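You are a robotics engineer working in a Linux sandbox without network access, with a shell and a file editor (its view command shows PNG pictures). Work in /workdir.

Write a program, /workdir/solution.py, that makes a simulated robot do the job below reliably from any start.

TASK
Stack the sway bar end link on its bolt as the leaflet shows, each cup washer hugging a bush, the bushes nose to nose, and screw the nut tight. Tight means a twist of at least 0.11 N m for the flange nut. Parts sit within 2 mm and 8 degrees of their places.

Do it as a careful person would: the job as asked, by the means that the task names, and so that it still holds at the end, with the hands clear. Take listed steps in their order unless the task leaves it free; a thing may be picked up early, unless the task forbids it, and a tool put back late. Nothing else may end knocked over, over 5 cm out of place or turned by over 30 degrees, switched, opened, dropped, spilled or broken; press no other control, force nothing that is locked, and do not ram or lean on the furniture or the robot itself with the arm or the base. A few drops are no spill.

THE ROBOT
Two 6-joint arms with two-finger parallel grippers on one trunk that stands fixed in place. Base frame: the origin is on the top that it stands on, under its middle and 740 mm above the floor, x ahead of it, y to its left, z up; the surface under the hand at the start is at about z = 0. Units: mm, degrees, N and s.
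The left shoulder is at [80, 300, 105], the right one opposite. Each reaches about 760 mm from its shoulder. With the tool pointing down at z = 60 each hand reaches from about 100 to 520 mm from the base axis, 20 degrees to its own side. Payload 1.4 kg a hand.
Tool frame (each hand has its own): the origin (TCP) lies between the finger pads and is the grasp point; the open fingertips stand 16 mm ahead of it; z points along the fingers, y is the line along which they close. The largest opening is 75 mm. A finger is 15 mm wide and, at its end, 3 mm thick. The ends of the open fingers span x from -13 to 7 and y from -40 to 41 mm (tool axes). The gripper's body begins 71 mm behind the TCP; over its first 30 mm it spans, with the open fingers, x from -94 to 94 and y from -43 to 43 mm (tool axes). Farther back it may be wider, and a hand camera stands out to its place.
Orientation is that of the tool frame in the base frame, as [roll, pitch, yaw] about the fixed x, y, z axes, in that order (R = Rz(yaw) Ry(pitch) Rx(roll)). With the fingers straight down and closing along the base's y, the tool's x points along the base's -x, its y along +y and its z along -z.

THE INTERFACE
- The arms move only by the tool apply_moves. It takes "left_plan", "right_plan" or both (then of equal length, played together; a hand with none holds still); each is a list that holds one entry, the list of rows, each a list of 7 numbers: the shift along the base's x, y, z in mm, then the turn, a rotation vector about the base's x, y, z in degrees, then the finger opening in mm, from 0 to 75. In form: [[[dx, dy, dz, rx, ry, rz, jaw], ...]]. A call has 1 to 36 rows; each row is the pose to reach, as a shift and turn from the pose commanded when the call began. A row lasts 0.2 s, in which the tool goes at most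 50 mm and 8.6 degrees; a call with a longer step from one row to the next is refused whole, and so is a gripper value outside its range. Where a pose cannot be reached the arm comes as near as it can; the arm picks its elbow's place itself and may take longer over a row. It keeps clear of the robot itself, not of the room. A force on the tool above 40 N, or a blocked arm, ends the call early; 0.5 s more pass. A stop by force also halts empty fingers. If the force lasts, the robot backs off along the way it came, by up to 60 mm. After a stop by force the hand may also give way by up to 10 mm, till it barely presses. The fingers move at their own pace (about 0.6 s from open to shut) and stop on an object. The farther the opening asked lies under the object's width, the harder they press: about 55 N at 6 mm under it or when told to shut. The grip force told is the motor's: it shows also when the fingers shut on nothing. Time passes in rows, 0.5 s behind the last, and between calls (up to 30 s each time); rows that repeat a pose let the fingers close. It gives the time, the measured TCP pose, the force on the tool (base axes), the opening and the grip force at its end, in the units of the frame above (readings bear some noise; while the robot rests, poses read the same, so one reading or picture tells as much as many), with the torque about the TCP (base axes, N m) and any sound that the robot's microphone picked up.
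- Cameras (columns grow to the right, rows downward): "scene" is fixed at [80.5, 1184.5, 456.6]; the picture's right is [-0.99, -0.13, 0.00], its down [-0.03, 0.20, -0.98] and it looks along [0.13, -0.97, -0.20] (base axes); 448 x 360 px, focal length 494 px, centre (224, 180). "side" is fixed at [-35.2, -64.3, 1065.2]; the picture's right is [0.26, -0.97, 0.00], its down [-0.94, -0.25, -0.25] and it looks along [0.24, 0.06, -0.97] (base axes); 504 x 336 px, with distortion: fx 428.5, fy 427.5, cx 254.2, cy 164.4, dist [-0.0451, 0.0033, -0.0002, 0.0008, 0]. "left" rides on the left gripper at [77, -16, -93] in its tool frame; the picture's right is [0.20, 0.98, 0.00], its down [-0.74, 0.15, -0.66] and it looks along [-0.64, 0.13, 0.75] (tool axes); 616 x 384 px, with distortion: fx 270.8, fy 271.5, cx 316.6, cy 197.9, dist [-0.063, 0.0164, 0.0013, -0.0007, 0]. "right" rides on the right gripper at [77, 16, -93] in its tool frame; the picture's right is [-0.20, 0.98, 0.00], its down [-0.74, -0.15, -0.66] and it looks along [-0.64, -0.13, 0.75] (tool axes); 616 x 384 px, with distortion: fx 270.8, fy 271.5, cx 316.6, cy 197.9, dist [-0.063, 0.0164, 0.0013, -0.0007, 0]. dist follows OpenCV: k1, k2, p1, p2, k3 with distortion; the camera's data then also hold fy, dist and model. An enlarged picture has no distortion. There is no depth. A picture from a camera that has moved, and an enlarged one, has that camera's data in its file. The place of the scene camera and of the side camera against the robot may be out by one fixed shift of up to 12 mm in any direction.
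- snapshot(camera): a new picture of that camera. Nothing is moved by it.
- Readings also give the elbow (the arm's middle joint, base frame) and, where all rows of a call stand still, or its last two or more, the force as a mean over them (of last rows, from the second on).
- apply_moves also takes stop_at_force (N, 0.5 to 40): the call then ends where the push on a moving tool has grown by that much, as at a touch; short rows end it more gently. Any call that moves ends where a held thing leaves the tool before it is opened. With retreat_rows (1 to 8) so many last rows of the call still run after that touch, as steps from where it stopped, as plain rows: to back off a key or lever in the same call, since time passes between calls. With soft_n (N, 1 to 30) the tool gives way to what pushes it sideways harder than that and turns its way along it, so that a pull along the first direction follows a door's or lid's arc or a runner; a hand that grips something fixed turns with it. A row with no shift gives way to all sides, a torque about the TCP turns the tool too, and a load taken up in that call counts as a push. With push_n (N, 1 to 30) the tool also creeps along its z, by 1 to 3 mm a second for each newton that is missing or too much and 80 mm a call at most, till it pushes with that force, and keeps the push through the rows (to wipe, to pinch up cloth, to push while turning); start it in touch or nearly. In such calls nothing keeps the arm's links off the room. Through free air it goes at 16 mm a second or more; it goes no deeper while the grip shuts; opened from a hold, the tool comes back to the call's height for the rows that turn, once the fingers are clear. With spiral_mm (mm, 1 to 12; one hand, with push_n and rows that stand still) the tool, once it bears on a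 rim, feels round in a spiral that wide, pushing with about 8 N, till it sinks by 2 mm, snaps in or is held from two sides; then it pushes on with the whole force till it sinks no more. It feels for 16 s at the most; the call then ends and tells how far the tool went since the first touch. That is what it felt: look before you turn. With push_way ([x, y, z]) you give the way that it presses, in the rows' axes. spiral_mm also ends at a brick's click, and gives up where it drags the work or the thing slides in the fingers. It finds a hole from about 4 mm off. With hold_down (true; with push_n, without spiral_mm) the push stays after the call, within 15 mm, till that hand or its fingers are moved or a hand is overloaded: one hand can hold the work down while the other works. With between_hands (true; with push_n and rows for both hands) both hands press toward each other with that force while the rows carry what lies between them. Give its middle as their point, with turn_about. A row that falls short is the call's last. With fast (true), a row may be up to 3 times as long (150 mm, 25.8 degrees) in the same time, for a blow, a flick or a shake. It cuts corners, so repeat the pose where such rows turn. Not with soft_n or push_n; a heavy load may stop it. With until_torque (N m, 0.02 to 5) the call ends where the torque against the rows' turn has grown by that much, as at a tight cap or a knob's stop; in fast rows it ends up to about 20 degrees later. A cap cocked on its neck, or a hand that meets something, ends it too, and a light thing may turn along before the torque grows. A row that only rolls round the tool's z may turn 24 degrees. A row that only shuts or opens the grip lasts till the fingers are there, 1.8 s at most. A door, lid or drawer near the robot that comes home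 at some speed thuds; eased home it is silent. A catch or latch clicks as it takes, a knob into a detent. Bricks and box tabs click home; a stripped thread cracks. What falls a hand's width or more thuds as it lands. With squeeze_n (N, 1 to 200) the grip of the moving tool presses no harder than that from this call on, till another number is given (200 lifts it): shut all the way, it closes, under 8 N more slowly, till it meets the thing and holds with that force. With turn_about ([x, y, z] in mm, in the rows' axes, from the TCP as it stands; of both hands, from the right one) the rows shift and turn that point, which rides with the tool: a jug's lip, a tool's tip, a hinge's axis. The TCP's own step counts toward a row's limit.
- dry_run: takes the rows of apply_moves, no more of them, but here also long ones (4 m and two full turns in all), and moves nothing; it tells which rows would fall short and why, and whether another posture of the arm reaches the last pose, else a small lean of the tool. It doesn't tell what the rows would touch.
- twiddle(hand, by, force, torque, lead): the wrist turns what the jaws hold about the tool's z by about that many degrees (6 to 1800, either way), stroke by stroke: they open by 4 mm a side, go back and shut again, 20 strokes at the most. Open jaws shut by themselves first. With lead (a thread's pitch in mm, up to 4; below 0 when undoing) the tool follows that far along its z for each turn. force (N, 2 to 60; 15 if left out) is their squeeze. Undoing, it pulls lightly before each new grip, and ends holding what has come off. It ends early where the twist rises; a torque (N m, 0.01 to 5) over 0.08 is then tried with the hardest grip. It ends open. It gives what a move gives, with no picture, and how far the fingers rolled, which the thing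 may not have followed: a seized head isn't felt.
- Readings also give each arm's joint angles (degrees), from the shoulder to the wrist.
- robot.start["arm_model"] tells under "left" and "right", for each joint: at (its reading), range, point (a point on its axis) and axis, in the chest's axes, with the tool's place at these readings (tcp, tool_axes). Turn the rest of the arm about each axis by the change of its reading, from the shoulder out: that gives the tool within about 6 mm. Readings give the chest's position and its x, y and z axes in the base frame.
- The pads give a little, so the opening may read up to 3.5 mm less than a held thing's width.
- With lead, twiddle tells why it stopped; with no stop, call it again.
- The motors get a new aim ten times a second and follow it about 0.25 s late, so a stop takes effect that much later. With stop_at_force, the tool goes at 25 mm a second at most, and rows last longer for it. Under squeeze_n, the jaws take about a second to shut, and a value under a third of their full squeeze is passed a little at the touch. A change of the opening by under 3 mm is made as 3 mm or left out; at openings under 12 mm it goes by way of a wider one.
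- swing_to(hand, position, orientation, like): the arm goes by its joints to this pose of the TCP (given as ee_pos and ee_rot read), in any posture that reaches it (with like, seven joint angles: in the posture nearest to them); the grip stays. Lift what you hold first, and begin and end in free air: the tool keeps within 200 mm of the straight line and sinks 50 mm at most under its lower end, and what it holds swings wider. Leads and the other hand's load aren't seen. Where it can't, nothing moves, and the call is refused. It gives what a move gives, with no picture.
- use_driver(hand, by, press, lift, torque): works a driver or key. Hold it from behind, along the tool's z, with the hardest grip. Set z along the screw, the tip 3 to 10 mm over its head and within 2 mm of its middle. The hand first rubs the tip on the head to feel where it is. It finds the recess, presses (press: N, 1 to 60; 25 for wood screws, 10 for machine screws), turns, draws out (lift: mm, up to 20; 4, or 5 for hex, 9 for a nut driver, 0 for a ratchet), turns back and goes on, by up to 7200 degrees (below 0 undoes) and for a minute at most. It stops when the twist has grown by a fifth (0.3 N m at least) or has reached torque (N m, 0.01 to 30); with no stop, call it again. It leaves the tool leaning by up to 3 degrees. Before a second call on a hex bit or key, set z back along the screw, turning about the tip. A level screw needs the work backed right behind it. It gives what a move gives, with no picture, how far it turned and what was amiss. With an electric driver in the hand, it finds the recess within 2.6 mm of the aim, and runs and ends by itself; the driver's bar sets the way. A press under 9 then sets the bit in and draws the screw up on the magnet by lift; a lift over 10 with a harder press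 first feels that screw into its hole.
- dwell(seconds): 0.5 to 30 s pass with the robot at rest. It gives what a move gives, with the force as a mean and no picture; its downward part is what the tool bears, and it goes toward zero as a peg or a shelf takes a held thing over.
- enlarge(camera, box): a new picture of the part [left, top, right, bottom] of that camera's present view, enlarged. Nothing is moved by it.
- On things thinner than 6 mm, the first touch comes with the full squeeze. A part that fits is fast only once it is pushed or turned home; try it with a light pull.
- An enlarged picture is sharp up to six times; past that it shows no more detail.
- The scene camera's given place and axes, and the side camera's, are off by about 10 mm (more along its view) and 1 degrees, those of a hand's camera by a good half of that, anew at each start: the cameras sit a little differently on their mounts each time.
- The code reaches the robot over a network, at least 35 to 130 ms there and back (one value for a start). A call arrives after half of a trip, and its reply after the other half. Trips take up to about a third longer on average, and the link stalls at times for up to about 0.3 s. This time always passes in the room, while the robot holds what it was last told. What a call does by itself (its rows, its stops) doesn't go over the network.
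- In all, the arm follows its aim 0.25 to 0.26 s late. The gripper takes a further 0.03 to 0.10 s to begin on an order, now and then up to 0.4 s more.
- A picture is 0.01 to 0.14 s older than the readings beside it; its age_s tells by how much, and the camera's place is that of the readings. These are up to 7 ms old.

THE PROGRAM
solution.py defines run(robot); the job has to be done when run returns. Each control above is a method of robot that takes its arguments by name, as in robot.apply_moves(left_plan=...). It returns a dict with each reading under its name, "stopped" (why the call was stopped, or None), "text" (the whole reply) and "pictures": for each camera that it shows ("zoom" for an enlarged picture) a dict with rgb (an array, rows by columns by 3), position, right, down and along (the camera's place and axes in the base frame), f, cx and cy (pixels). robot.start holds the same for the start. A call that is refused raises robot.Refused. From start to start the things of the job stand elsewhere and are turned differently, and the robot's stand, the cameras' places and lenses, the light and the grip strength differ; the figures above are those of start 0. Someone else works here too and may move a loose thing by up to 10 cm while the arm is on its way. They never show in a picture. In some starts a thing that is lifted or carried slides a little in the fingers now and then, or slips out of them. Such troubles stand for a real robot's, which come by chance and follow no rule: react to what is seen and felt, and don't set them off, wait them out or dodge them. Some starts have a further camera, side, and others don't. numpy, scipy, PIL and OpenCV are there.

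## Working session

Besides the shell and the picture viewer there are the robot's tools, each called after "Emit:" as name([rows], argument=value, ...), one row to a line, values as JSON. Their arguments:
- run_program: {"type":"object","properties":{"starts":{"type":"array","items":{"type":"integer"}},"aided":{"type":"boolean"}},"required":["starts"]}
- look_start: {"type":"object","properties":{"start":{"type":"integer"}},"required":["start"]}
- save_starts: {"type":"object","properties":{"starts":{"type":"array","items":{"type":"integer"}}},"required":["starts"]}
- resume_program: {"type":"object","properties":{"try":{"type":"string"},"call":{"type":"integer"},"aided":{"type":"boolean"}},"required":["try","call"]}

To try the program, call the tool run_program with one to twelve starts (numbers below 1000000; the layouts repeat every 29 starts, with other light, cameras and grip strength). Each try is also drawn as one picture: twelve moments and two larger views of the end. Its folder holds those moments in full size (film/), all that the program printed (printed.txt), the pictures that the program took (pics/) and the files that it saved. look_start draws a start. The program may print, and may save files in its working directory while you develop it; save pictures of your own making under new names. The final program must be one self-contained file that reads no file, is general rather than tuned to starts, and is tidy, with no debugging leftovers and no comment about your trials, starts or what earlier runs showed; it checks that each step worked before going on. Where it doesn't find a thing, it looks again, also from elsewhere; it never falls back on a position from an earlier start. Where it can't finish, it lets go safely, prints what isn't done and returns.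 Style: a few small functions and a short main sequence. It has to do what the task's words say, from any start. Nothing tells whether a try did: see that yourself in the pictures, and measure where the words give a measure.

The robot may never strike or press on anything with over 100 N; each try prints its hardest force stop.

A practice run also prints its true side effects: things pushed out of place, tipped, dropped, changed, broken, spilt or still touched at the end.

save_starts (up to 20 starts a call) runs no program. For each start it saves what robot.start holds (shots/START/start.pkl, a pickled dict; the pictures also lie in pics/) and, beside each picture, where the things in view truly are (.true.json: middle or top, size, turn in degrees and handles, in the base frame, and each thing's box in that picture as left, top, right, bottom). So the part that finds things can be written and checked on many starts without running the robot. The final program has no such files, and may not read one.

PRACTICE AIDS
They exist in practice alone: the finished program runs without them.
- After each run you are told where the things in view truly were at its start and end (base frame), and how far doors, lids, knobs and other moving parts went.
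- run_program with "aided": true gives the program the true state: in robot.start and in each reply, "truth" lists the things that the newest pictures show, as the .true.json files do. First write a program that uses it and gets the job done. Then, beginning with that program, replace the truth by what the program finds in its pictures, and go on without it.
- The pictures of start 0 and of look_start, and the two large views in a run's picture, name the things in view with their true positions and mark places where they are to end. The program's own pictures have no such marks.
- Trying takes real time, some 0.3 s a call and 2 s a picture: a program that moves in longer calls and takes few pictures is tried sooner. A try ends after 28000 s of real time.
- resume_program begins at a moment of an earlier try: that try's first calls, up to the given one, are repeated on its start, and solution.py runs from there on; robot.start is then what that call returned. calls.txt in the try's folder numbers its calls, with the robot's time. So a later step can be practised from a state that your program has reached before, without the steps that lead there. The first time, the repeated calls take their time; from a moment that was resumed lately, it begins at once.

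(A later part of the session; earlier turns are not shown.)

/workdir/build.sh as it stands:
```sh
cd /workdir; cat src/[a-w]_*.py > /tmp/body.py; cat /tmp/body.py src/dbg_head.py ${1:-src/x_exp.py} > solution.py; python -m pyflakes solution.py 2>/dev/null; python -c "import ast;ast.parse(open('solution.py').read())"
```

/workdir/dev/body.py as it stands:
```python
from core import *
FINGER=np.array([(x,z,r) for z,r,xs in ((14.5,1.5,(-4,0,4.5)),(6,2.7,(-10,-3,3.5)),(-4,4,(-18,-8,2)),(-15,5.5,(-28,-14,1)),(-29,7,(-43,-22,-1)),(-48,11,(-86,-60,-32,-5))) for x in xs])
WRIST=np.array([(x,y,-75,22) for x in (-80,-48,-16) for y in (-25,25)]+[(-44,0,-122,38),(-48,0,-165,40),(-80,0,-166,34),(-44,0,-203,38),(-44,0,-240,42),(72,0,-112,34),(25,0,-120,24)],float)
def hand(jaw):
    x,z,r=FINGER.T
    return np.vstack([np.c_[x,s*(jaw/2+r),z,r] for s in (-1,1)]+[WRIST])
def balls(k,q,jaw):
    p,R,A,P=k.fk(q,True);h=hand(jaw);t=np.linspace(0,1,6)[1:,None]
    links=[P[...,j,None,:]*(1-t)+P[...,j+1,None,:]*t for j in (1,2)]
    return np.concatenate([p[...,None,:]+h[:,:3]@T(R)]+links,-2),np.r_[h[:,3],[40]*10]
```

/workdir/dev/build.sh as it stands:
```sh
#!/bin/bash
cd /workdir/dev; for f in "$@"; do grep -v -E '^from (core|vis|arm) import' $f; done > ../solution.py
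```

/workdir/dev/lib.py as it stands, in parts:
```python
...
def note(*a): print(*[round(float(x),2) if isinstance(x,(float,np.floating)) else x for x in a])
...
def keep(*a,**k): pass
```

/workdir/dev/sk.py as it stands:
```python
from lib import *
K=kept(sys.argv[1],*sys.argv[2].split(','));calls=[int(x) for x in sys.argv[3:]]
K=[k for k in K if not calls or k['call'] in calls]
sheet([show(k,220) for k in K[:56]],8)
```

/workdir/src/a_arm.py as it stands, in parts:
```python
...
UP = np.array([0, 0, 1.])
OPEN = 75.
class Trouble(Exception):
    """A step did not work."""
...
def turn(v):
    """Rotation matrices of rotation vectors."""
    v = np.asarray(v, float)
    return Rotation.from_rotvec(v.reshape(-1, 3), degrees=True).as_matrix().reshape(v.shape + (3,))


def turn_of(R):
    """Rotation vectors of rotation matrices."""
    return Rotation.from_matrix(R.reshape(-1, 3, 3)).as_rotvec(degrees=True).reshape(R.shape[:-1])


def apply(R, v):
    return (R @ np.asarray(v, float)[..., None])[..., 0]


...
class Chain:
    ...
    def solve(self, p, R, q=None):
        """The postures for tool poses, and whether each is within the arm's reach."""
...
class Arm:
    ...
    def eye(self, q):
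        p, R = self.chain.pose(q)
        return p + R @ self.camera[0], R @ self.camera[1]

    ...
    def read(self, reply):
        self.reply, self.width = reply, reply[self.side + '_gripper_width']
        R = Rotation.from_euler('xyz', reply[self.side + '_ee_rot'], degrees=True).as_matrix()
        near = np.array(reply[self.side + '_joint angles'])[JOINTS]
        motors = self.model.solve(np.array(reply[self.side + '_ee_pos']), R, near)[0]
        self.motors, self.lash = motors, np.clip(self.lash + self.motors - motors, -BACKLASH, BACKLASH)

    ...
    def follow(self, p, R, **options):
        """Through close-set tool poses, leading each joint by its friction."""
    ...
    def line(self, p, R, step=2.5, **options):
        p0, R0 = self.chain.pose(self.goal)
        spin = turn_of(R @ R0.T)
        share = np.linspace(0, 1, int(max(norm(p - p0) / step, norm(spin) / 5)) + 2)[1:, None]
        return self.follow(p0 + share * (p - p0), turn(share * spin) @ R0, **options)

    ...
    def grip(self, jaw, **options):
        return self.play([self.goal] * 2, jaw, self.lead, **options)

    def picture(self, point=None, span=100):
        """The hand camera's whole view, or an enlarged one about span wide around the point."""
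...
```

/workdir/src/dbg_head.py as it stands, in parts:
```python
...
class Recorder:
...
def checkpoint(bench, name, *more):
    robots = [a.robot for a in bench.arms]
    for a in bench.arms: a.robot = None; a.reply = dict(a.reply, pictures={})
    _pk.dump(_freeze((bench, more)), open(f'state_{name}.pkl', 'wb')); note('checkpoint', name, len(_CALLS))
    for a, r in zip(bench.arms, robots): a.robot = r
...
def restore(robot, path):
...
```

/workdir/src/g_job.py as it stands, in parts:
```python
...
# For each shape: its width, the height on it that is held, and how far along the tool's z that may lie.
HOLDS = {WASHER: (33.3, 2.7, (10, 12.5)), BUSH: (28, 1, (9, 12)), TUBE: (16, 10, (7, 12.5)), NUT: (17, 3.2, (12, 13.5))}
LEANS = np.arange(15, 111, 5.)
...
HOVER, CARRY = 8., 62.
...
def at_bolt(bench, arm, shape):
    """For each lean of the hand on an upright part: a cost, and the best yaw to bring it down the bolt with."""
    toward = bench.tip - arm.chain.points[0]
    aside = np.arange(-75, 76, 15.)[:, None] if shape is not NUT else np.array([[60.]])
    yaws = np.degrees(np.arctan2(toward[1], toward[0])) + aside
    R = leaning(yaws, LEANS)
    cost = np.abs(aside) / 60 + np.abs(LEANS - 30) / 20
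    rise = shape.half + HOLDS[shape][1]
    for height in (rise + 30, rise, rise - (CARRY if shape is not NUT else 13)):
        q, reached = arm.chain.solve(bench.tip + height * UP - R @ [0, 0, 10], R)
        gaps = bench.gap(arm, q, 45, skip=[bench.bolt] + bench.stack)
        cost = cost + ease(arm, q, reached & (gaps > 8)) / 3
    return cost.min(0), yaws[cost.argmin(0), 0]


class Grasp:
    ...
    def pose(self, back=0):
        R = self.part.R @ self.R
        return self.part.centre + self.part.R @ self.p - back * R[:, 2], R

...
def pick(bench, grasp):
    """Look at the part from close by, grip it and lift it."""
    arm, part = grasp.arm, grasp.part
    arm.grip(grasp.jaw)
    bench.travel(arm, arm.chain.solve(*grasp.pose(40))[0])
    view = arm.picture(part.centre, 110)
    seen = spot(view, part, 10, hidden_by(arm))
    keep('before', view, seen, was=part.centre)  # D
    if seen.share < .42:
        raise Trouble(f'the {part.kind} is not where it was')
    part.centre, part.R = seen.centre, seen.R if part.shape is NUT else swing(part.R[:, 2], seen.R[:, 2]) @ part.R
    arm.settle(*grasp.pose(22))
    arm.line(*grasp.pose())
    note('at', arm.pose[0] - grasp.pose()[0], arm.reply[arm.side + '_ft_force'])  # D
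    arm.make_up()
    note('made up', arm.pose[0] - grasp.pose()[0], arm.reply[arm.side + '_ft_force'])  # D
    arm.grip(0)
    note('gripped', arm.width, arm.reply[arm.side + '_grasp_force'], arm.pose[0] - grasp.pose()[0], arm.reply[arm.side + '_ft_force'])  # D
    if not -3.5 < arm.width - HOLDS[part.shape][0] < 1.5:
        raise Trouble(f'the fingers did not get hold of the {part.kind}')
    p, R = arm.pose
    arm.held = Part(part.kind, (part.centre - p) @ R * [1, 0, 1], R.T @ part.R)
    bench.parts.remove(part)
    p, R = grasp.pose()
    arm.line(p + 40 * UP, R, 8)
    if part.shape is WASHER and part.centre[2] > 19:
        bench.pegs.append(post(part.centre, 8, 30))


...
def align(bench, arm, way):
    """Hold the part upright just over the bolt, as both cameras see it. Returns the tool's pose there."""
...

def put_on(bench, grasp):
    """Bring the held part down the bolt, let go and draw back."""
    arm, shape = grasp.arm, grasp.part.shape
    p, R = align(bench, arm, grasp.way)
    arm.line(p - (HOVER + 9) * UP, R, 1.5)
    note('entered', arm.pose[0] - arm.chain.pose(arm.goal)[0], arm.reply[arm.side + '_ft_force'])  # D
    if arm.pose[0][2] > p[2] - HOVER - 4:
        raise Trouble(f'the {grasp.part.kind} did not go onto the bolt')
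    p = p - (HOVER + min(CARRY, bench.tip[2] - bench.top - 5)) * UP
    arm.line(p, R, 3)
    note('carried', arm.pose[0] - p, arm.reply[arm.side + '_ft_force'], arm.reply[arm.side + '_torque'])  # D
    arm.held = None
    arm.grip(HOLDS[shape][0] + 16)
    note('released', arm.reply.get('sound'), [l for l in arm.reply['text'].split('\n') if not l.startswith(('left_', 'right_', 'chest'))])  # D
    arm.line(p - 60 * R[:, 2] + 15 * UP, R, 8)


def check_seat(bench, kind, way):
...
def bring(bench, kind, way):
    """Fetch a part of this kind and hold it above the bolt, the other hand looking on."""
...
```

View /workdir/dev/m.png

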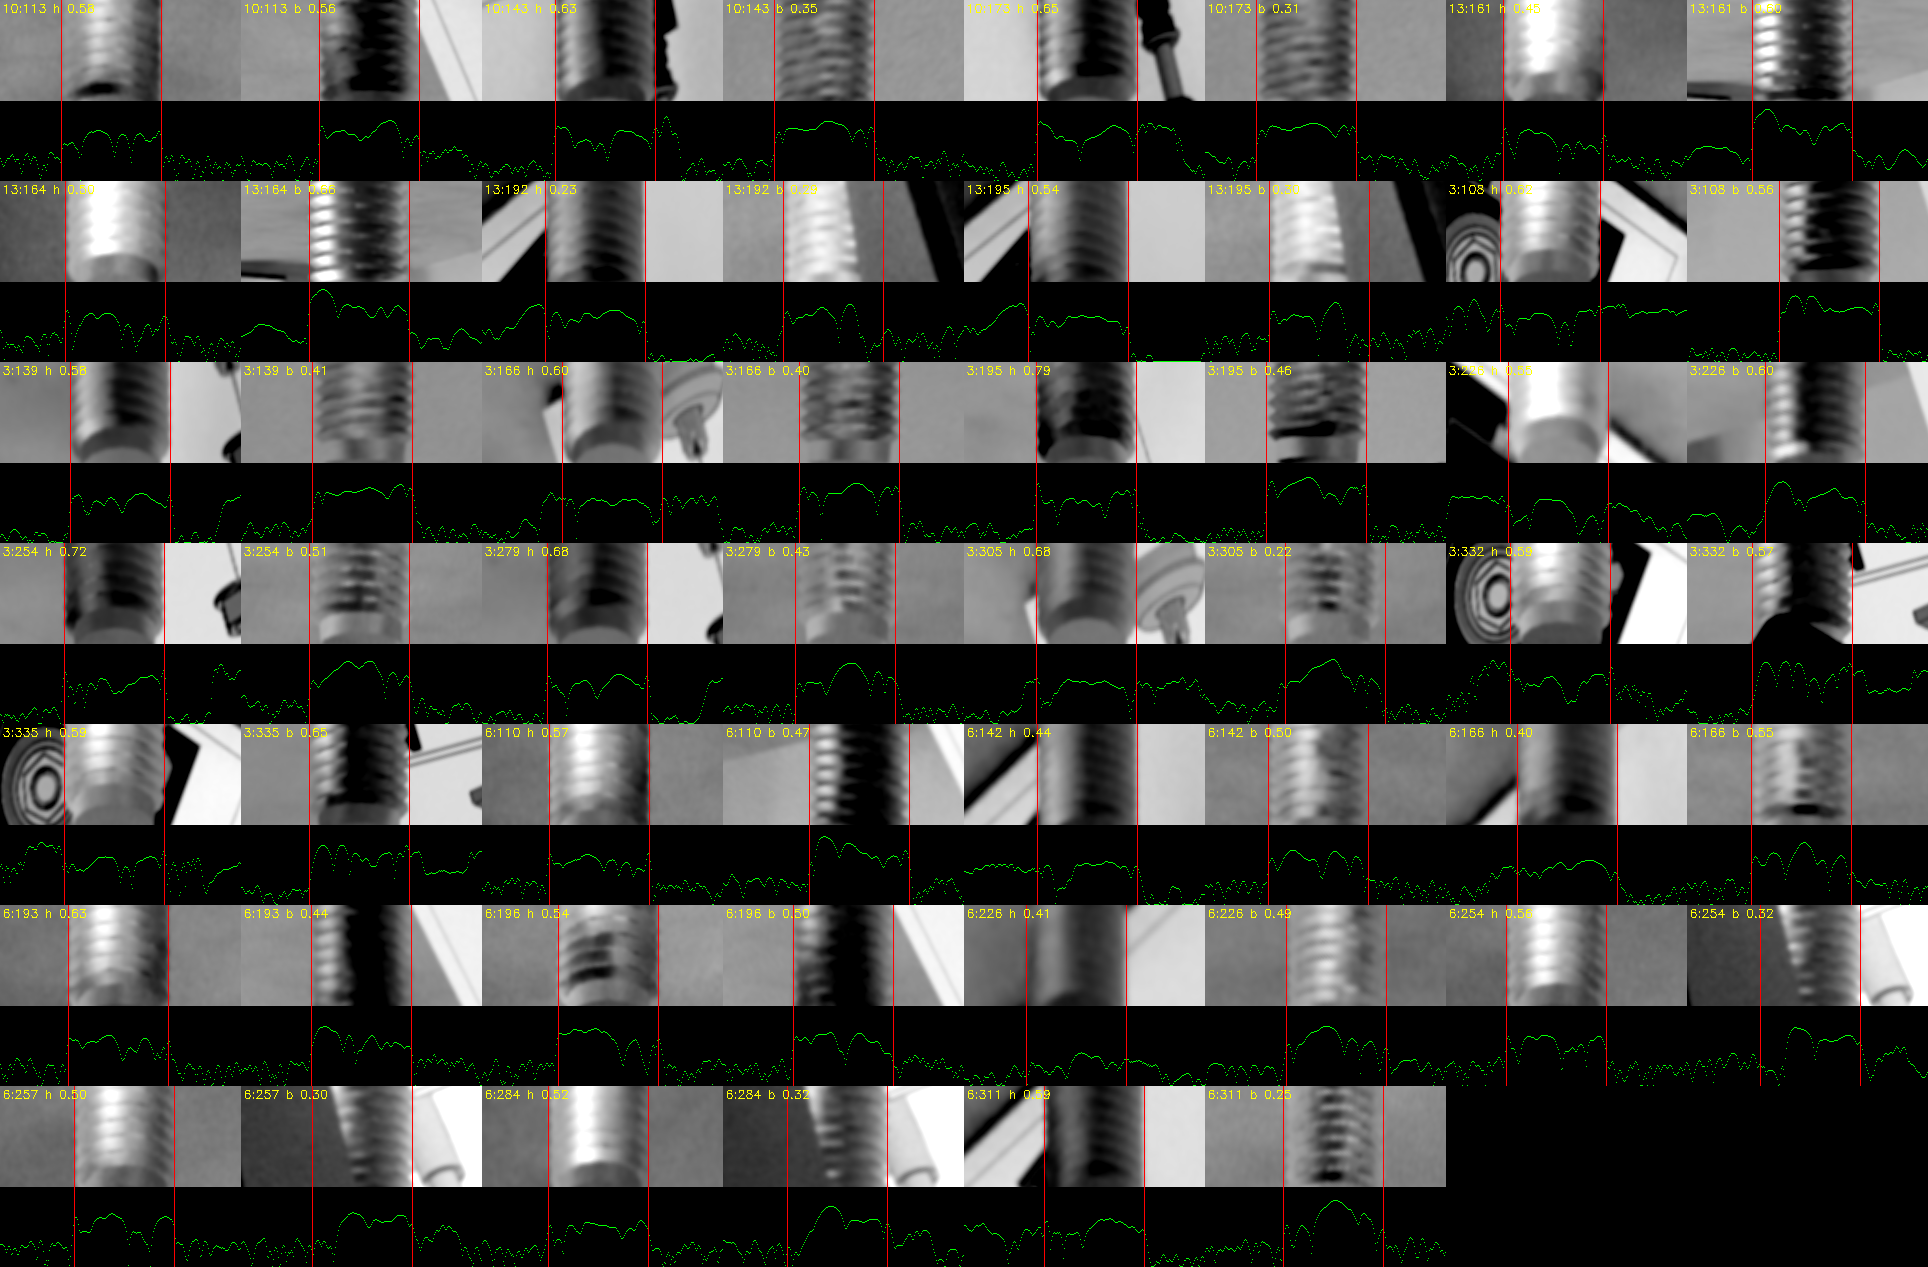

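```bash
cd /workdir; python - <<'E'
import re
s=open('src/g_job.py').read()
s=s.replace("NUT: (17, 3.2, (12, 13.5))}","NUT: (17, 4.6, (12, 13.5))}")
s=s.replace("else np.array([[60.]])","else np.array([[30.]])")
s=s.replace("if not -3.5 < arm.width - HOLDS[part.shape][0] < 1.5:","if not HOLDS[part.shape][0] - 3.5 < arm.width < 2 * part.shape.radius + 1.5:")
s=s.replace('''def put_on(bench, grasp):
    """Bring the held part down the bolt, let go and draw back."""
    arm, shape = grasp.arm, grasp.part.shape
    p, R = align(bench, arm, grasp.way)
    arm.line(p - (HOVER + 9) * UP, R, 1.5)
    note('entered', arm.pose[0] - arm.chain.pose(arm.goal)[0], arm.reply[arm.side + '_ft_force'])  # D
    if arm.pose[0][2] > p[2] - HOVER - 4:
        raise Trouble(f'the {grasp.part.kind} did not go onto the bolt')
''','''def wiggle(arm, p, R, radius):
    """Circle round a pose, so that a part which bears on the bolt's end slips onto it."""
    share = np.linspace(0, 1, 33)[1:]
    circles = turn(1080 * share[:, None] * UP)[..., 0] * radius * np.minimum(1, 2 * np.sin(np.pi * share))[:, None]
    arm.follow(p + circles, [R] * len(share))
    note('wiggled', radius, arm.pose[0] - p, arm.reply[arm.side + '_ft_force'])  # D


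def put_on(bench, grasp):
    """Bring the held part down the bolt, let go and draw back."""
    arm, shape = grasp.arm, grasp.part.shape
    for _ in range(3):
        p, R = align(bench, arm, grasp.way)
        low = p - (HOVER + 10) * UP
        arm.line(low, R, 1.5)
        note('entered', arm.pose[0] - low, arm.reply[arm.side + '_ft_force'])  # D
        for radius in (2.5, 5):
            if arm.pose[0][2] > low[2] + 3.5:
                wiggle(arm, low, R, radius)
        if arm.pose[0][2] < low[2] + 5:
            break
        arm.line(p, R)
    else:
        raise Trouble(f'the {grasp.part.kind} did not go onto the bolt')
''')
s=s.replace('''    arm.line(p - 60 * R[:, 2] + 15 * UP, R, 8)
''','''    arm.line(p - 60 * R[:, 2] + 15 * UP, R, 8)
    arm.grip(OPEN)
''')
open('src/g_job.py','w').write(s)
E
cat > src/x_nut.py <<'E'


def about(bench, p, R, angles):
    T = turn(np.asarray(angles, float)[:, None] * UP)
    return bench.axis + apply(T, p - bench.axis), T @ R


def peek(bench, arm, tag):
    view = arm.other.picture(bench.tip, 100)
    keep(tag, view, None, tip=bench.tip)


def run(robot):
    robot = Recorder(robot); bench, = restore(robot, '/workdir/runs/016_start3/state_9.pkl')
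    try:
        for arm in bench.arms: arm.grip(OPEN)
        grasp = bring(bench, 'nut', 1)
        arm = grasp.arm
        p, R = align(bench, arm, 1)
        checkpoint(bench, 10, grasp, p, R)
        low = p - (HOVER + 7) * UP
        arm.line(low, R, 1.5)
        note('entered', arm.pose[0] - low, arm.reply[arm.side + '_ft_force'])
        peek(bench, arm, 'nut')
        wiggle(arm, low, R, 2.5)
        peek(bench, arm, 'nut')
        bench.axis = low + R @ arm.held.centre
        note('axis', bench.axis - bench.tip)
        arm.held = None
        for k in range(12):
            arm.follow(*about(bench, low, R, np.linspace(0, -60, 11)[1:]))
            end = about(bench, low, R, [-60])
            note('turned', k, arm.pose[0] - end[0][0], turn_of(arm.pose[1] @ end[1][0].T), arm.reply[arm.side + '_ft_force'], arm.reply[arm.side + '_torque'], arm.width, arm.reply.get('sound'))
            if k % 3 == 0: peek(bench, arm, 'nut')
            if k == 0: low = low + (arm.pose[0] - end[0][0]) * UP
            arm.line(*[x[0] for x in about(bench, low, R, [-60])])
            arm.grip(32)
            if k % 3 == 0: peek(bench, arm, 'open')
            arm.follow(*about(bench, low, R, np.linspace(-60, 0, 9)[1:]))
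            arm.grip(0)
            note('gripped', arm.width, arm.pose[0] - low, arm.reply[arm.side + '_ft_force'], arm.reply[arm.side + '_torque'])
            low = low - .25 * UP
        checkpoint(bench, 11, grasp, low, R)
    except Trouble as e:
        note('TROUBLE', e); print(e)
E
sh build.sh src/x_nut.py; sed -n 338,342p runs/016_start3/calls.txt | cut -c1-150
```

```text
338 596.3 s apply_moves
339 599.1 s apply_moves
340 599.5 s enlarge
341 600.0 s dry_run
342 602.4 s apply_moves
```

Emit:
resume_program(try="016_start3", call=340)

```text
start 3: the program ran to its end; ended at 774 s after 103 calls; force stops 0; side effects: link nut is still touched; picture: runs/017_start3/film.png
truly, at the start (base frame, mm): cup washer middle [200.0, 139.0, 27.0], turned -114.0 degrees; blue link bush middle [393.0, -49.0, 10.0], turned -165.0 degrees; blue link bush middle [287.0, -267.0, 22.0], turned -77.0 degrees; cup washer middle [175.0, 84.0, 24.0], turned -114.0 degrees; spacer tube middle [373.0, 5.0, 23.0], turned -18.0 degrees; cup washer middle [226.0, 61.0, 27.0], turned -114.0 degrees; yellow link bush middle [327.0, -381.0, 10.0], turned -126.0 degrees; yellow link bush middle [341.0, -254.0, 22.0], turned -77.0 degrees; cup washer middle [251.0, 116.0, 24.0], turned -114.0 degrees; flange nut middle [375.0, 349.0, 6.0], turned -11.0 degrees; bush board middle [301.0, -202.0, 11.0], turned -77.0 degrees; end link leaflet middle [571.0, -64.0, 133.0], turned -87.0 degrees; washer board middle [201.0, 72.0, 15.0], turned -114.0 degrees
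truly, at the end (base frame, mm): cup washer middle [305.0, -30.0, 47.0], turned 162.0 degrees; blue link bush middle [305.0, -30.0, 56.0], turned -159.0 degrees; blue link bush middle [305.0, -30.0, 75.0], turned 6.0 degrees; cup washer middle [305.0, -31.0, 84.0], turned -131.0 degrees; spacer tube middle [305.0, -30.0, 110.0], turned -28.0 degrees; cup washer middle [305.0, -30.0, 135.0], turned -99.0 degrees; yellow link bush middle [305.0, -30.0, 144.0], turned -128.0 degrees; yellow link bush middle [305.0, -30.0, 163.0], turned -10.0 degrees; cup washer middle [305.0, -30.0, 172.0], turned 175.0 degrees; flange nut middle [305.0, -30.0, 187.0], turned -83.0 degrees; bush board middle [300.0, -202.0, 11.0], turned -78.0 degrees; washer board middle [201.0, 72.0, 15.0], turned -114.0 degrees; end link leaflet middle [571.0, -64.0, 133.0], turned -87.0 degrees
```

```bash
cd /workdir; cut -c1-200 runs/017_start3/log.txt; cd dev; python sk.py 017_start3 held,beside,nut,open,before
```

```text
[2 1] stand by [ 85.01 -28.04  97.92  84.    95.13 -19.14] 0.72
[3 1] travel right [ 85.01 -28.04  97.92  84.    95.13 -19.14] 0
[5 1] plan nut 1 left -0.0 [367.24 351.61   3.05] [ -2.53   1.46 129.35  26.99 109.78  41.78] 31 -23.32 30.0
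[7 1] travel left [  0.69  -4.38 126.37  37.08 110.89  45.06] 0
[9 1] before nut [367.58 351.89   2.14] [ 0.01 -0.01  1.  ] 0.77
[11 1] at [ 0.01 -0.95  1.71] [0.7, -0.8, 1.2]
[14 1] made up [-1.37  0.76 -1.83] [-1.7, -0.4, -0.7]
[15 1] gripped 16.0 57.1 [1.09 0.87 0.59] [-1.3, -0.3, 1.1]
[17 1] travel left [ 56.5   19.76  55.93  77.63 103.6   28.7 ] 1
[19 2] stand by [ 88.48 -27.22 116.4   82.26 111.45 -34.3 ] 1.15
[20 2] travel right [ 88.48 -27.22 116.4   82.26 111.45 -34.3 ] 0
[22 2] held nut [309.38 -25.41 225.57] [-0.01 -0.    1.  ] 0.75
[26 2] held nut [304.28 -28.14 201.03] [-0.  0.  1.] 0.72
[26 2] beside nut [302.07 -25.66 203.98] [-0.  0.  1.] 0.61
[26 2] align [ 1.11 -0.49] 0.27 [-0.93  0.46 -1.56 -0.52 -0.61 -2.58] [ 0.71  2.93 12.56] [ 2.39 -0.17  7.03] [ 1.5   0.1  -0.58]
[31 2] aligned [-0.38 -0.71 -0.14]
[31 2] checkpoint 10 31
[32 2] entered [-0.32 -0.68  0.25] [0.1, -3.2, 1.7]
[33 2] nut None
[34 2] wiggled 2.5 [-0.61 -0.25 -1.07] [1.4, -2.2, 1.9]
[35 2] nut None
[35 2] axis [ 3.46 -0.76 -1.  ]
[36 2] turned 0 [-2.84 -2.85 -1.6 ] [-0.18  0.86 -0.46] [-2.0, 0.6, -3.0] [-0.04, -0.05, 0.06] 16.0 None
[37 2] nut None
[40 2] open None
[42 2] gripped 16.0 [-0.59  0.05  1.7 ] [-0.5, 1.4, -0.2] [-0.01, 0.03, -0.03]
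[43 2] turned 1 [-2.81 -2.18  1.67] [-0.44  0.59 -0.41] [-2.4, 0.4, -1.4] [-0.02, 0.01, 0.03] 16.0 None
[47 2] gripped 16.0 [-0.25  0.03  1.51] [-1.2, 1.8, -0.9] [-0.03, 0.0, -0.05]
[48 2] turned 2 [-3.13 -2.46  1.31] [-0.27  0.77 -0.51] [-3.3, 0.0, 0.5] [-0.07, -0.02, 0.04] 16.0 None
[52 2] gripped 16.0 [-0.78 -0.06  1.39] [0.1, 1.7, 0.2] [-0.05, 0.08, -0.02]
[53 2] turned 3 [-2.83 -2.26  1.76] [-0.27  0.77 -0.51] [-2.5, -0.1, -1.3] [-0.06, -0.04, 0.07] 16.0 None
[54 2] nut None
[57 2] open None
[59 2] gripped 16.0 [-0.12 -0.51  1.56] [0.4, 1.7, 0.1] [-0.12, 0.05, -0.06]
[60 2] turned 4 [-2.65 -2.86  1.01] [-0.91  0.66 -0.25] [-2.9, 0.0, 0.1] [-0.02, -0.03, 0.02] 16.0 None
[64 2] gripped 16.0 [-0.4   0.15  1.31] [-0.6, 0.5, 0.4] [0.0, 0.01, -0.02]
[65 2] turned 5 [-2.95 -2.24  0.63] [-0.4   0.61 -0.11] [-1.9, 1.0, 0.1] [-0.06, 0.01, 0.02] 16.0 None
[69 2] gripped 16.0 [-0.96  0.56  1.41] [-0.6, 1.2, 0.0] [-0.02, 0.07, -0.03]
[70 2] turned 6 [-3.15 -1.73  0.6 ] [-0.31  0.61  0.1 ] [-1.8, -0.2, 0.2] [-0.04, -0.01, 0.03] 16.0 None
[71 2] nut None
[74 2] open None
[76 2] gripped 16.0 [-0.59  0.12  1.55] [-0.6, 1.9, 0.6] [-0.11, 0.12, -0.04]
[77 3] turned 7 [-2.94 -2.34  1.64] [-0.56  0.65 -0.46] [-2.3, 0.5, -0.2] [-0.07, -0.03, 0.01] 16.0 None
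[81 3] gripped 16.0 [ 0.24 -0.17  1.9 ] [-1.0, 0.4, -0.2] [0.01, 0.07, -0.01]
[82 3] turned 8 [-2.66 -2.95  1.35] [-0.5  0.6 -0.1] [-1.6, 0.1, 0.5] [0.0, 0.01, 0.05] 16.0 None
[86 3] gripped 16.0 [ 0.44 -0.15  2.01] [-0.4, 2.5, -0.2] [-0.07, 0.01, -0.02]
[87 3] turned 9 [-2.96 -3.14  1.25] [-0.91  0.75 -0.41] [-3.8, 1.0, -0.1] [0.0, -0.07, 0.02] 16.0 None
[88 3] nut None
[91 3] open None
[93 3] gripped 16.0 [-0.27  0.39  1.3 ] [-0.6, 2.3, -0.7] [-0.13, -0.04, 0.02]
[94 3] turned 10 [-3.06 -2.31  0.66] [-0.51  0.69 -0.26] [-2.6, 1.3, -0.6] [-0.07, -0.04, -0.01] 16.0 None
[98 3] gripped 16.0 [-0.4   0.15  1.62] [-0.1, 0.8, 0.0] [-0.01, 0.07, -0.01]
[99 3] turned 11 [-2.96 -2.22  1.2 ] [-0.71  0.67 -0.16] [-2.6, 0.6, -1.0] [-0.07, 0.02, 0.0] 16.0 None
[103 3] gripped 16.0 [-0.29 -0.12  0.83] [-0.3, 1.5, 0.0] [-0.13, 0.06, -0.04]
[103 3] checkpoint 11 103
```

View /workdir/dev/m.png

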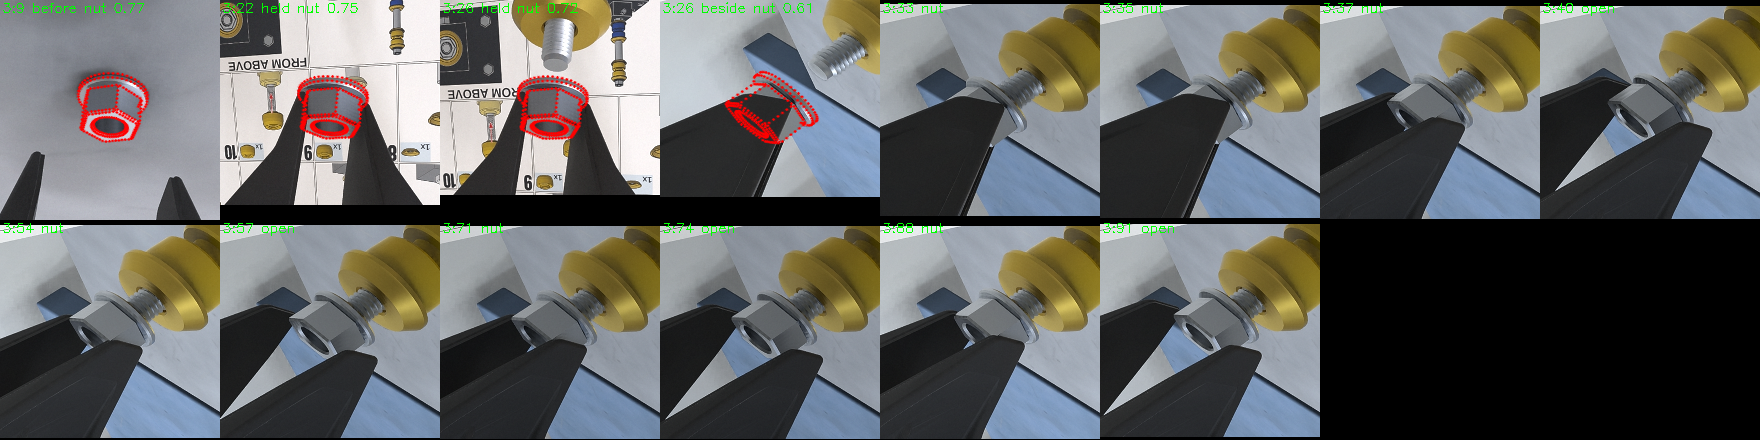

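```bash
cd /workdir; tail -2 runs/017_start3/calls.txt; cat > src/x_nut.py <<'E'


def about(bench, p, R, angles):
    T = turn(np.asarray(angles, float)[:, None] * UP)
    return bench.axis + apply(T, p - bench.axis), T @ R


def peek(bench, arm, tag):
    view = arm.other.picture(bench.tip, 100)
    keep(tag, view, None, tip=bench.tip)


def run(robot):
    robot = Recorder(robot); bench, grasp, low, R = restore(robot, '/workdir/runs/017_start3/state_11.pkl')
    arm = grasp.arm
    ft = lambda: (arm.reply[arm.side + '_ft_force'], arm.reply[arm.side + '_torque'], arm.width, arm.reply.get('sound'), arm.reply['stopped'])
    try:
        low = low + 1 * UP
        for k in range(40):
            if k in (20, 22, 24, 26): checkpoint(bench, 20 + k, grasp, low, R)
            if k < 21:
                arm.follow(*about(bench, low, R, np.linspace(0, -60, 11)[1:]))
            else:
                for a in (0, -20, -40):
                    arm.follow(*about(bench, low, R, np.r_[np.linspace(a, a - 20, 6)[1:], a - 20]))
                    note('   ', a - 20, turn_of(arm.pose[1] @ R.T), *ft())
            end = about(bench, low, R, [-60])
            miss = arm.pose[0] - end[0][0]
            note('turned', k, miss, turn_of(arm.pose[1] @ end[1][0].T), *ft())
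            if k < 3:
                bench.axis[:2] += .7 * np.linalg.solve((np.eye(3) - turn([0, 0, -60]))[:2, :2], miss[:2])
                note('axis', bench.axis - bench.tip)
            arm.grip(32)
            if k % 2 == 0 and k > 15: peek(bench, arm, 'open')
            if k < 26: low = low - .25 * UP
            arm.follow(*about(bench, low, R, np.linspace(-60, 0, 9)[1:]))
            arm.grip(0)
            note('gripped', arm.pose[0] - low, *ft())
    except Trouble as e:
        note('TROUBLE', e); print(e)
E
sh build.sh src/x_nut.py
```

```text
442 772.3 s apply_moves
443 773.5 s apply_moves
```

Emit:
resume_program(try="017_start3", call=443)

```text
start 3: the program ran to its end; ended at 1141 s after 210 calls; force stops 0; side effects: link nut is still touched; picture: runs/018_start3/film.png
truly, at the start (base frame, mm): cup washer middle [200.0, 139.0, 27.0], turned -114.0 degrees; blue link bush middle [393.0, -49.0, 10.0], turned -165.0 degrees; blue link bush middle [287.0, -267.0, 22.0], turned -77.0 degrees; cup washer middle [175.0, 84.0, 24.0], turned -114.0 degrees; spacer tube middle [373.0, 5.0, 23.0], turned -18.0 degrees; cup washer middle [226.0, 61.0, 27.0], turned -114.0 degrees; yellow link bush middle [327.0, -381.0, 10.0], turned -126.0 degrees; yellow link bush middle [341.0, -254.0, 22.0], turned -77.0 degrees; cup washer middle [251.0, 116.0, 24.0], turned -114.0 degrees; flange nut middle [375.0, 349.0, 6.0], turned -11.0 degrees; bush board middle [301.0, -202.0, 11.0], turned -77.0 degrees; end link leaflet middle [571.0, -64.0, 133.0], turned -87.0 degrees; washer board middle [201.0, 72.0, 15.0], turned -114.0 degrees
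truly, at the end (base frame, mm): cup washer middle [305.0, -30.0, 48.0], turned 162.0 degrees; blue link bush middle [305.0, -30.0, 56.0], turned -159.0 degrees; blue link bush middle [305.0, -30.0, 75.0], turned 6.0 degrees; cup washer middle [305.0, -31.0, 84.0], turned -131.0 degrees; spacer tube middle [305.0, -30.0, 110.0], turned -30.0 degrees; cup washer middle [305.0, -30.0, 135.0], turned -103.0 degrees; yellow link bush middle [305.0, -30.0, 144.0], turned -135.0 degrees; yellow link bush middle [305.0, -30.0, 163.0], turned -20.0 degrees; cup washer middle [305.0, -30.0, 172.0], turned 164.0 degrees; flange nut middle [305.0, -30.0, 181.0], turned -153.0 degrees; bush board middle [300.0, -202.0, 11.0], turned -78.0 degrees; washer board middle [201.0, 72.0, 15.0], turned -114.0 degrees; end link leaflet middle [571.0, -64.0, 133.0], turned -87.0 degrees
```

```bash
cd /workdir; cut -c1-170 runs/018_start3/log.txt | grep -v "open None" | awk 'NR<=12 || NR>34' | head -100; cat runs/018_start3/printed.txt; grep -i -n "crack\|strip" runs/018_start3/log.txt
```

```text
[1 1] turned 0 [-2.87 -2.31 -0.23] [-0.51  0.59  0.1 ] [-1.5, 0.3, -2.1] [-0.04, 0.01, 0.04] 16.0 None None
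[1 1] axis [ 1.05  0.17 -1.  ]
[4 1] gripped [ 0.07 -0.57  0.82] [0.7, 1.9, -0.7] [-0.05, 0.12, -0.06] 16.0 None None
[5 1] turned 1 [-0.96 -1.81  0.42] [-0.38  0.35 -0.05] [0.4, -0.4, -1.4] [0.01, 0.0, 0.05] 16.0 None None
[5 1] axis [-0.38  0.12 -1.  ]
[8 1] gripped [0.13 0.37 1.66] [-0.9, 1.7, 0.6] [-0.14, -0.02, -0.01] 16.0 None None
[9 1] turned 2 [-0.69  0.06  0.69] [-0.49  0.32  0.35] [-1.4, 1.4, -2.8] [-0.01, -0.04, 0.04] 16.0 None None
[9 1] axis [-0.58  0.56 -1.  ]
[12 1] gripped [-0.76  0.2   1.27] [-1.5, 2.9, -0.1] [0.06, 0.0, -0.04] 16.0 None None
[13 1] turned 3 [-0.26  0.7   0.53] [-0.14  0.51  0.15] [-2.1, 0.1, 0.7] [-0.06, -0.01, 0.04] 16.0 None None
[16 1] gripped [-0.36  0.29  2.42] [-1.2, 1.5, 1.0] [-0.12, -0.03, 0.01] 16.0 None None
[17 1] turned 4 [-0.2   0.22  1.7 ] [-0.37  0.26  0.1 ] [-1.1, 0.2, 0.3] [-0.07, 0.04, 0.04] 16.0 None None
[64 1] gripped [-0.09  0.15  1.94] [-0.4, 0.2, -0.7] [-0.09, 0.08, 0.02] 16.0 None None
[65 1] turned 16 [-0.24 -0.02  0.98] [-0.48  0.34  0.05] [-2.2, 1.2, -3.7] [-0.14, -0.05, 0.05] 16.0 None None
[69 1] gripped [ 0.   -0.06  2.6 ] [-0.4, 1.2, 0.7] [-0.17, -0.06, -0.02] 16.0 None None
[70 1] turned 17 [-0.13 -0.54  1.93] [-0.29  0.44  0.1 ] [-0.4, -0.5, 0.1] [-0.02, -0.09, 0.05] 16.0 None None
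[73 1] gripped [-0.19 -0.05  1.95] [-0.1, 1.8, -1.3] [0.03, -0.03, 0.0] 16.0 None None
[74 1] turned 18 [-0.34 -0.21  0.89] [-0.3   0.43  0.3 ] [-1.6, 0.4, -1.7] [-0.04, -0.04, 0.02] 16.0 None None
[78 1] gripped [ 0.18 -0.46  2.25] [0.8, 0.7, 0.7] [-0.12, 0.03, 0.01] 16.0 None None
[79 1] turned 19 [-0.14 -0.71  1.12] [-0.29  0.44 -0.  ] [-1.9, 0.6, -0.9] [-0.06, 0.11, 0.09] 16.0 None None
[82 1] gripped [-0.66 -0.27  1.94] [0.0, 2.1, -0.3] [-0.12, 0.05, -0.02] 16.0 None None
[82 1] checkpoint 40 82
[83 1] turned 20 [-0.54 -0.1   1.11] [-0.18  0.36  0.15] [-0.9, 1.2, -0.5] [-0.06, 0.04, 0.03] 16.0 None None
[87 1] gripped [0.1  0.26 2.59] [-0.1, 2.4, -0.2] [-0.24, 0.06, -0.04] 16.0 None None
[88 1]     -20 [ -0.4   -0.17 -19.8 ] [0.6, -1.7, 2.8] [-0.05, 0.08, 0.05] 16.0 None None
[89 1]     -40 [ -0.63  -0.07 -39.54] [-0.6, 0.5, 0.4] [-0.09, 0.03, 0.05] 16.0 None None
[90 1]     -60 [ -0.66   0.18 -59.95] [-1.2, 1.0, 0.2] [-0.04, -0.01, 0.04] 16.0 None None
[90 1] turned 21 [-0.32 -0.23  2.56] [-0.46  0.46  0.05] [-1.2, 1.0, 0.2] [-0.04, -0.01, 0.04] 16.0 None None
[93 1] gripped [-0.71  0.23  1.68] [-1.0, 1.3, -0.1] [-0.03, 0.03, 0.01] 16.0 None None
[93 1] checkpoint 42 93
[94 1]     -20 [ -0.38   0.18 -19.89] [0.4, -1.7, 1.0] [0.05, 0.05, 0.06] 16.0 None None
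[95 1]     -40 [ -0.49   0.09 -39.74] [-0.7, 0.4, 0.0] [-0.03, -0.08, 0.08] 16.0 None None
[96 1]     -60 [ -0.07   0.26 -59.9 ] [-1.7, 0.8, -0.1] [0.05, 0.09, 0.03] 16.0 None None
[96 1] turned 22 [-0.63  0.3   1.58] [0.06 0.25 0.1 ] [-1.7, 0.8, -0.1] [0.05, 0.09, 0.03] 16.0 None None
[100 1] gripped [-0.19  0.06  2.79] [0.6, 1.4, 0.1] [-0.08, -0.03, 0.01] 16.0 None None
[101 1]     -20 [ -0.34  -0.07 -20.1 ] [0.8, -0.9, 1.3] [0.03, -0.07, 0.04] 16.0 None None
[102 1]     -40 [ -0.5   -0.05 -39.79] [-0.9, 1.5, -1.9] [-0.12, 0.06, 0.02] 16.0 None None
[103 1]     -60 [ -0.42   0.02 -59.8 ] [-1.0, 0.7, 0.0] [-0.05, 0.0, 0.05] 16.0 None None
[103 1] turned 23 [-0.33  0.19  2.29] [-0.34  0.21  0.2 ] [-1.0, 0.7, 0.0] [-0.05, 0.0, 0.05] 16.0 None None
[106 1] gripped [-0.    0.3   2.35] [-1.0, 2.3, -0.7] [-0.07, -0.17, -0.02] 16.0 None None
[106 1] checkpoint 44 106
[107 1]     -20 [ -0.29   0.01 -19.9 ] [0.4, -2.0, 2.6] [-0.08, 0.13, 0.04] 16.0 None None
[108 1]     -40 [ -0.43   0.03 -39.89] [-1.6, 1.1, -2.2] [-0.16, 0.07, 0.07] 16.0 None None
[109 1]     -60 [ -0.45   0.34 -58.39] [-1.9, 0.7, -0.4] [-0.08, -0.01, 0.26] 16.0 None None
[109 1] turned 24 [-0.63  0.06  2.47] [-0.21  0.5   1.61] [-1.9, 0.7, -0.4] [-0.08, -0.01, 0.26] 16.0 None None
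[113 1] gripped [-0.56 -0.04  1.78] [-0.3, 1.7, 0.4] [0.01, -0.16, 0.2] 16.1 None None
[114 2]     -20 [ -1.4    0.38 -16.8 ] [0.2, -2.2, 0.6] [0.01, 0.1, 0.47] 18.1 None None
[115 2]     -40 [ -0.76   0.02 -39.13] [-1.3, -0.1, -1.4] [-0.08, -0.03, 0.13] 18.1 None None
[116 2]     -60 [ -0.42   0.49 -58.64] [-2.2, 0.8, -0.9] [-0.14, -0.12, 0.24] 16.0 None None
[116 2] turned 25 [-0.63  0.79  1.63] [-0.11  0.61  1.35] [-2.2, 0.8, -0.9] [-0.14, -0.12, 0.24] 16.0 None None
[119 2] gripped [-0.38 -0.02  2.29] [-1.2, 1.8, -1.1] [-0.17, -0.04, 0.07] 16.1 None None
[119 2] checkpoint 46 119
[120 2]     -20 [ -1.45   0.29 -16.6 ] [0.9, -2.1, 1.9] [-0.1, 0.26, 0.47] 17.9 None None
[121 2]     -40 [ -0.89  -0.02 -38.68] [-0.2, 0.7, -0.3] [-0.15, 0.19, 0.14] 18.2 None None
[122 2]     -60 [ -0.02   0.17 -59.35] [-2.5, 1.0, -1.4] [0.01, 0.01, 0.06] 16.0 None None
[122 2] turned 26 [-0.54  1.01  2.01] [0.06 0.15 0.65] [-2.5, 1.0, -1.4] [0.01, 0.01, 0.06] 16.0 None None
[126 2] gripped [ 0.18 -0.11  1.37] [-1.0, 1.0, 0.0] [-0.13, 0.1, 0.05] 16.0 None None
[127 2]     -20 [ -1.2    0.39 -16.9 ] [1.1, -1.9, 0.7] [-0.09, 0.24, 0.51] 17.9 None None
[128 2]     -40 [ -0.83  -0.06 -39.03] [-1.8, 0.1, -1.9] [0.0, -0.12, 0.2] 18.2 None None
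[129 2]     -60 [  0.1    0.38 -59.81] [-1.3, -0.1, 0.0] [0.02, -0.05, 0.02] 16.0 None None
[129 2] turned 27 [-0.53  1.02  1.91] [0.26 0.27 0.19] [-1.3, -0.1, 0.0] [0.02, -0.05, 0.02] 16.0 None None
[132 2] gripped [ 0.29 -0.01  2.04] [-0.4, 2.0, 0.0] [-0.18, 0.04, -0.03] 16.0 None None
[133 2]     -20 [ -1.33   0.32 -16.45] [-1.2, -2.6, 0.6] [-0.01, 0.06, 0.6] 17.7 None None
[134 2]     -40 [ -0.69   0.06 -38.63] [-1.7, 0.0, -1.1] [0.04, -0.14, 0.21] 18.2 None None
[135 2]     -60 [ -0.08  -0.27 -60.05] [-1.9, 1.9, -0.1] [-0.01, -0.04, -0.06] 16.1 None None
[135 2] turned 28 [-0.54  1.04  1.49] [-0.19 -0.19 -0.05] [-1.9, 1.9, -0.1] [-0.01, -0.04, -0.06] 16.1 None None
[139 2] gripped [-0.46  0.1   1.94] [0.3, 1.2, -0.5] [-0.07, 0.01, -0.05] 16.0 None None
[140 2]     -20 [ -1.3    0.53 -16.39] [0.5, -3.0, 1.9] [0.01, 0.1, 0.67] 17.7 None None
[141 2]     -40 [ -0.82   0.05 -38.68] [-1.6, 1.0, -3.3] [-0.05, -0.02, 0.22] 18.4 None None
[142 2]     -60 [  0.18  -0.06 -60.56] [-1.6, 1.0, -1.7] [0.0, -0.04, -0.1] 16.1 None None
[142 2] turned 29 [-0.64  1.55  1.61] [ 0.12 -0.14 -0.56] [-1.6, 1.0, -1.7] [0.0, -0.04, -0.1] 16.1 None None
[145 2] gripped [ 0.18 -0.15  2.39] [1.6, 0.0, 1.2] [0.14, 0.03, -0.13] 16.0 None None
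[146 2] stopped left stopped in row 7 (left hand): the held thing left the tool; the commanded pose is now the measured one [54.09 11.71 75.36 61.58 93.9   9.69] [54.03 1
[146 2]     -20 [ -0.83  -0.99 -19.37] [-0.4, -1.6, 0.4] [0.03, -0.04, 0.03] 0.0 None stopped in row 7 (left hand): the held thing left the tool; the commanded pose is no
[147 2]     -40 [ -0.42  -0.82 -40.03] [-2.6, 2.8, 1.1] [0.01, -0.01, 0.03] 0.0 None None
[148 2]     -60 [ -0.35  -0.79 -60.08] [-1.6, 2.8, 1.4] [-0.01, -0.01, 0.05] 0.0 None None
[148 2] turned 30 [-2.07  1.73  8.7 ] [-0.67 -0.48 -0.08] [-1.6, 2.8, 1.4] [-0.01, -0.01, 0.05] 0.0 None None
[152 2] gripped [ 0.39 -0.18  0.01] [-0.8, 2.3, 0.3] [0.07, 0.02, -0.08] 16.1 None None
[153 2]     -20 [ -1.27   0.43 -16.75] [-1.1, -2.5, -0.2] [0.02, -0.08, 0.63] 17.7 None None
[154 2]     -40 [ -0.69   0.07 -38.63] [-0.9, 0.5, -0.9] [-0.09, -0.06, 0.24] 18.4 None None
[155 2]     -60 [  0.37   0.4  -60.61] [-1.9, 1.6, 0.0] [0.02, -0.07, -0.12] 16.3 None None
[155 2] turned 31 [-0.16  0.06 -0.41] [ 0.5   0.15 -0.61] [-1.9, 1.6, 0.0] [0.02, -0.07, -0.12] 16.3 None None
[158 2] gripped [ 0.49  0.03 -0.46] [0.0, 0.0, 0.4] [0.19, 0.08, -0.17] 16.3 None None
[159 2]     -20 [ -1.16   0.41 -16.  ] [-1.0, -2.5, 0.4] [-0.04, 0.01, 0.61] 17.5 None None
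[160 2]     -40 [ -0.55   0.21 -38.53] [-0.9, -0.2, -2.4] [-0.09, 0.07, 0.25] 18.4 None None
[161 2]     -60 [  0.04  -0.06 -60.5 ] [-1.3, 1.6, 0.0] [-0.12, 0.09, -0.18] 16.5 None None
[161 2] turned 32 [-0.37 -0.94 -0.45] [ 0.01 -0.07 -0.5 ] [-1.3, 1.6, 0.0] [-0.12, 0.09, -0.18] 16.5 None None
[165 2] gripped [-1.01  0.14 -0.76] [-1.4, 2.9, 0.1] [-0.15, -0.03, -0.21] 16.3 None None
[166 2]     -20 [ -1.08   0.72 -16.24] [-1.3, -1.1, 0.7] [-0.08, 0.14, 0.59] 17.5 None None
[167 2]     -40 [ -0.75   0.23 -38.13] [-0.9, -0.8, -0.6] [-0.12, 0.07, 0.24] 18.4 None None
[168 2]     -60 [  0.23  -0.14 -60.6 ] [-2.4, 1.1, 0.1] [-0.06, 0.0, -0.14] 16.5 None None
[168 2] turned 33 [-0.47 -0.53 -0.43] [ 0.13 -0.23 -0.6 ] [-2.4, 1.1, 0.1] [-0.06, 0.0, -0.14] 16.5 None None
[171 2] gripped [-0.2  -0.27 -0.6 ] [-1.1, 1.6, -1.5] [-0.03, 0.0, -0.15] 16.5 None None
[172 2]     -20 [ -1.2    0.69 -16.29] [0.3, -1.9, 2.3] [-0.08, 0.21, 0.6] 17.3 None None
[173 2]     -40 [ -0.54   0.34 -38.48] [-0.4, 0.9, -2.0] [-0.1, 0.17, 0.23] 18.4 None None
[174 2]     -60 [  0.24  -0.16 -60.2 ] [-2.4, 0.2, -0.7] [-0.03, -0.03, -0.12] 16.7 None None
[174 2] turned 34 [-0.37 -0.54 -0.72] [ 0.12 -0.24 -0.2 ] [-2.4, 0.2, -0.7] [-0.03, -0.03, -0.12] 16.7 None None
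[178 2] gripped [-0.36 -0.45 -0.25] [-0.3, -0.5, -0.3] [0.03, 0.06, -0.23] 16.5 None None
[179 2]     -20 [ -1.33   0.65 -16.24] [-0.2, -2.8, 1.6] [0.03, 0.15, 0.62] 17.3 None None
[180 2]     -40 [ -0.68   0.42 -37.88] [-1.1, 0.6, -2.8] [-0.06, 0.04, 0.27] 18.4 None None
```

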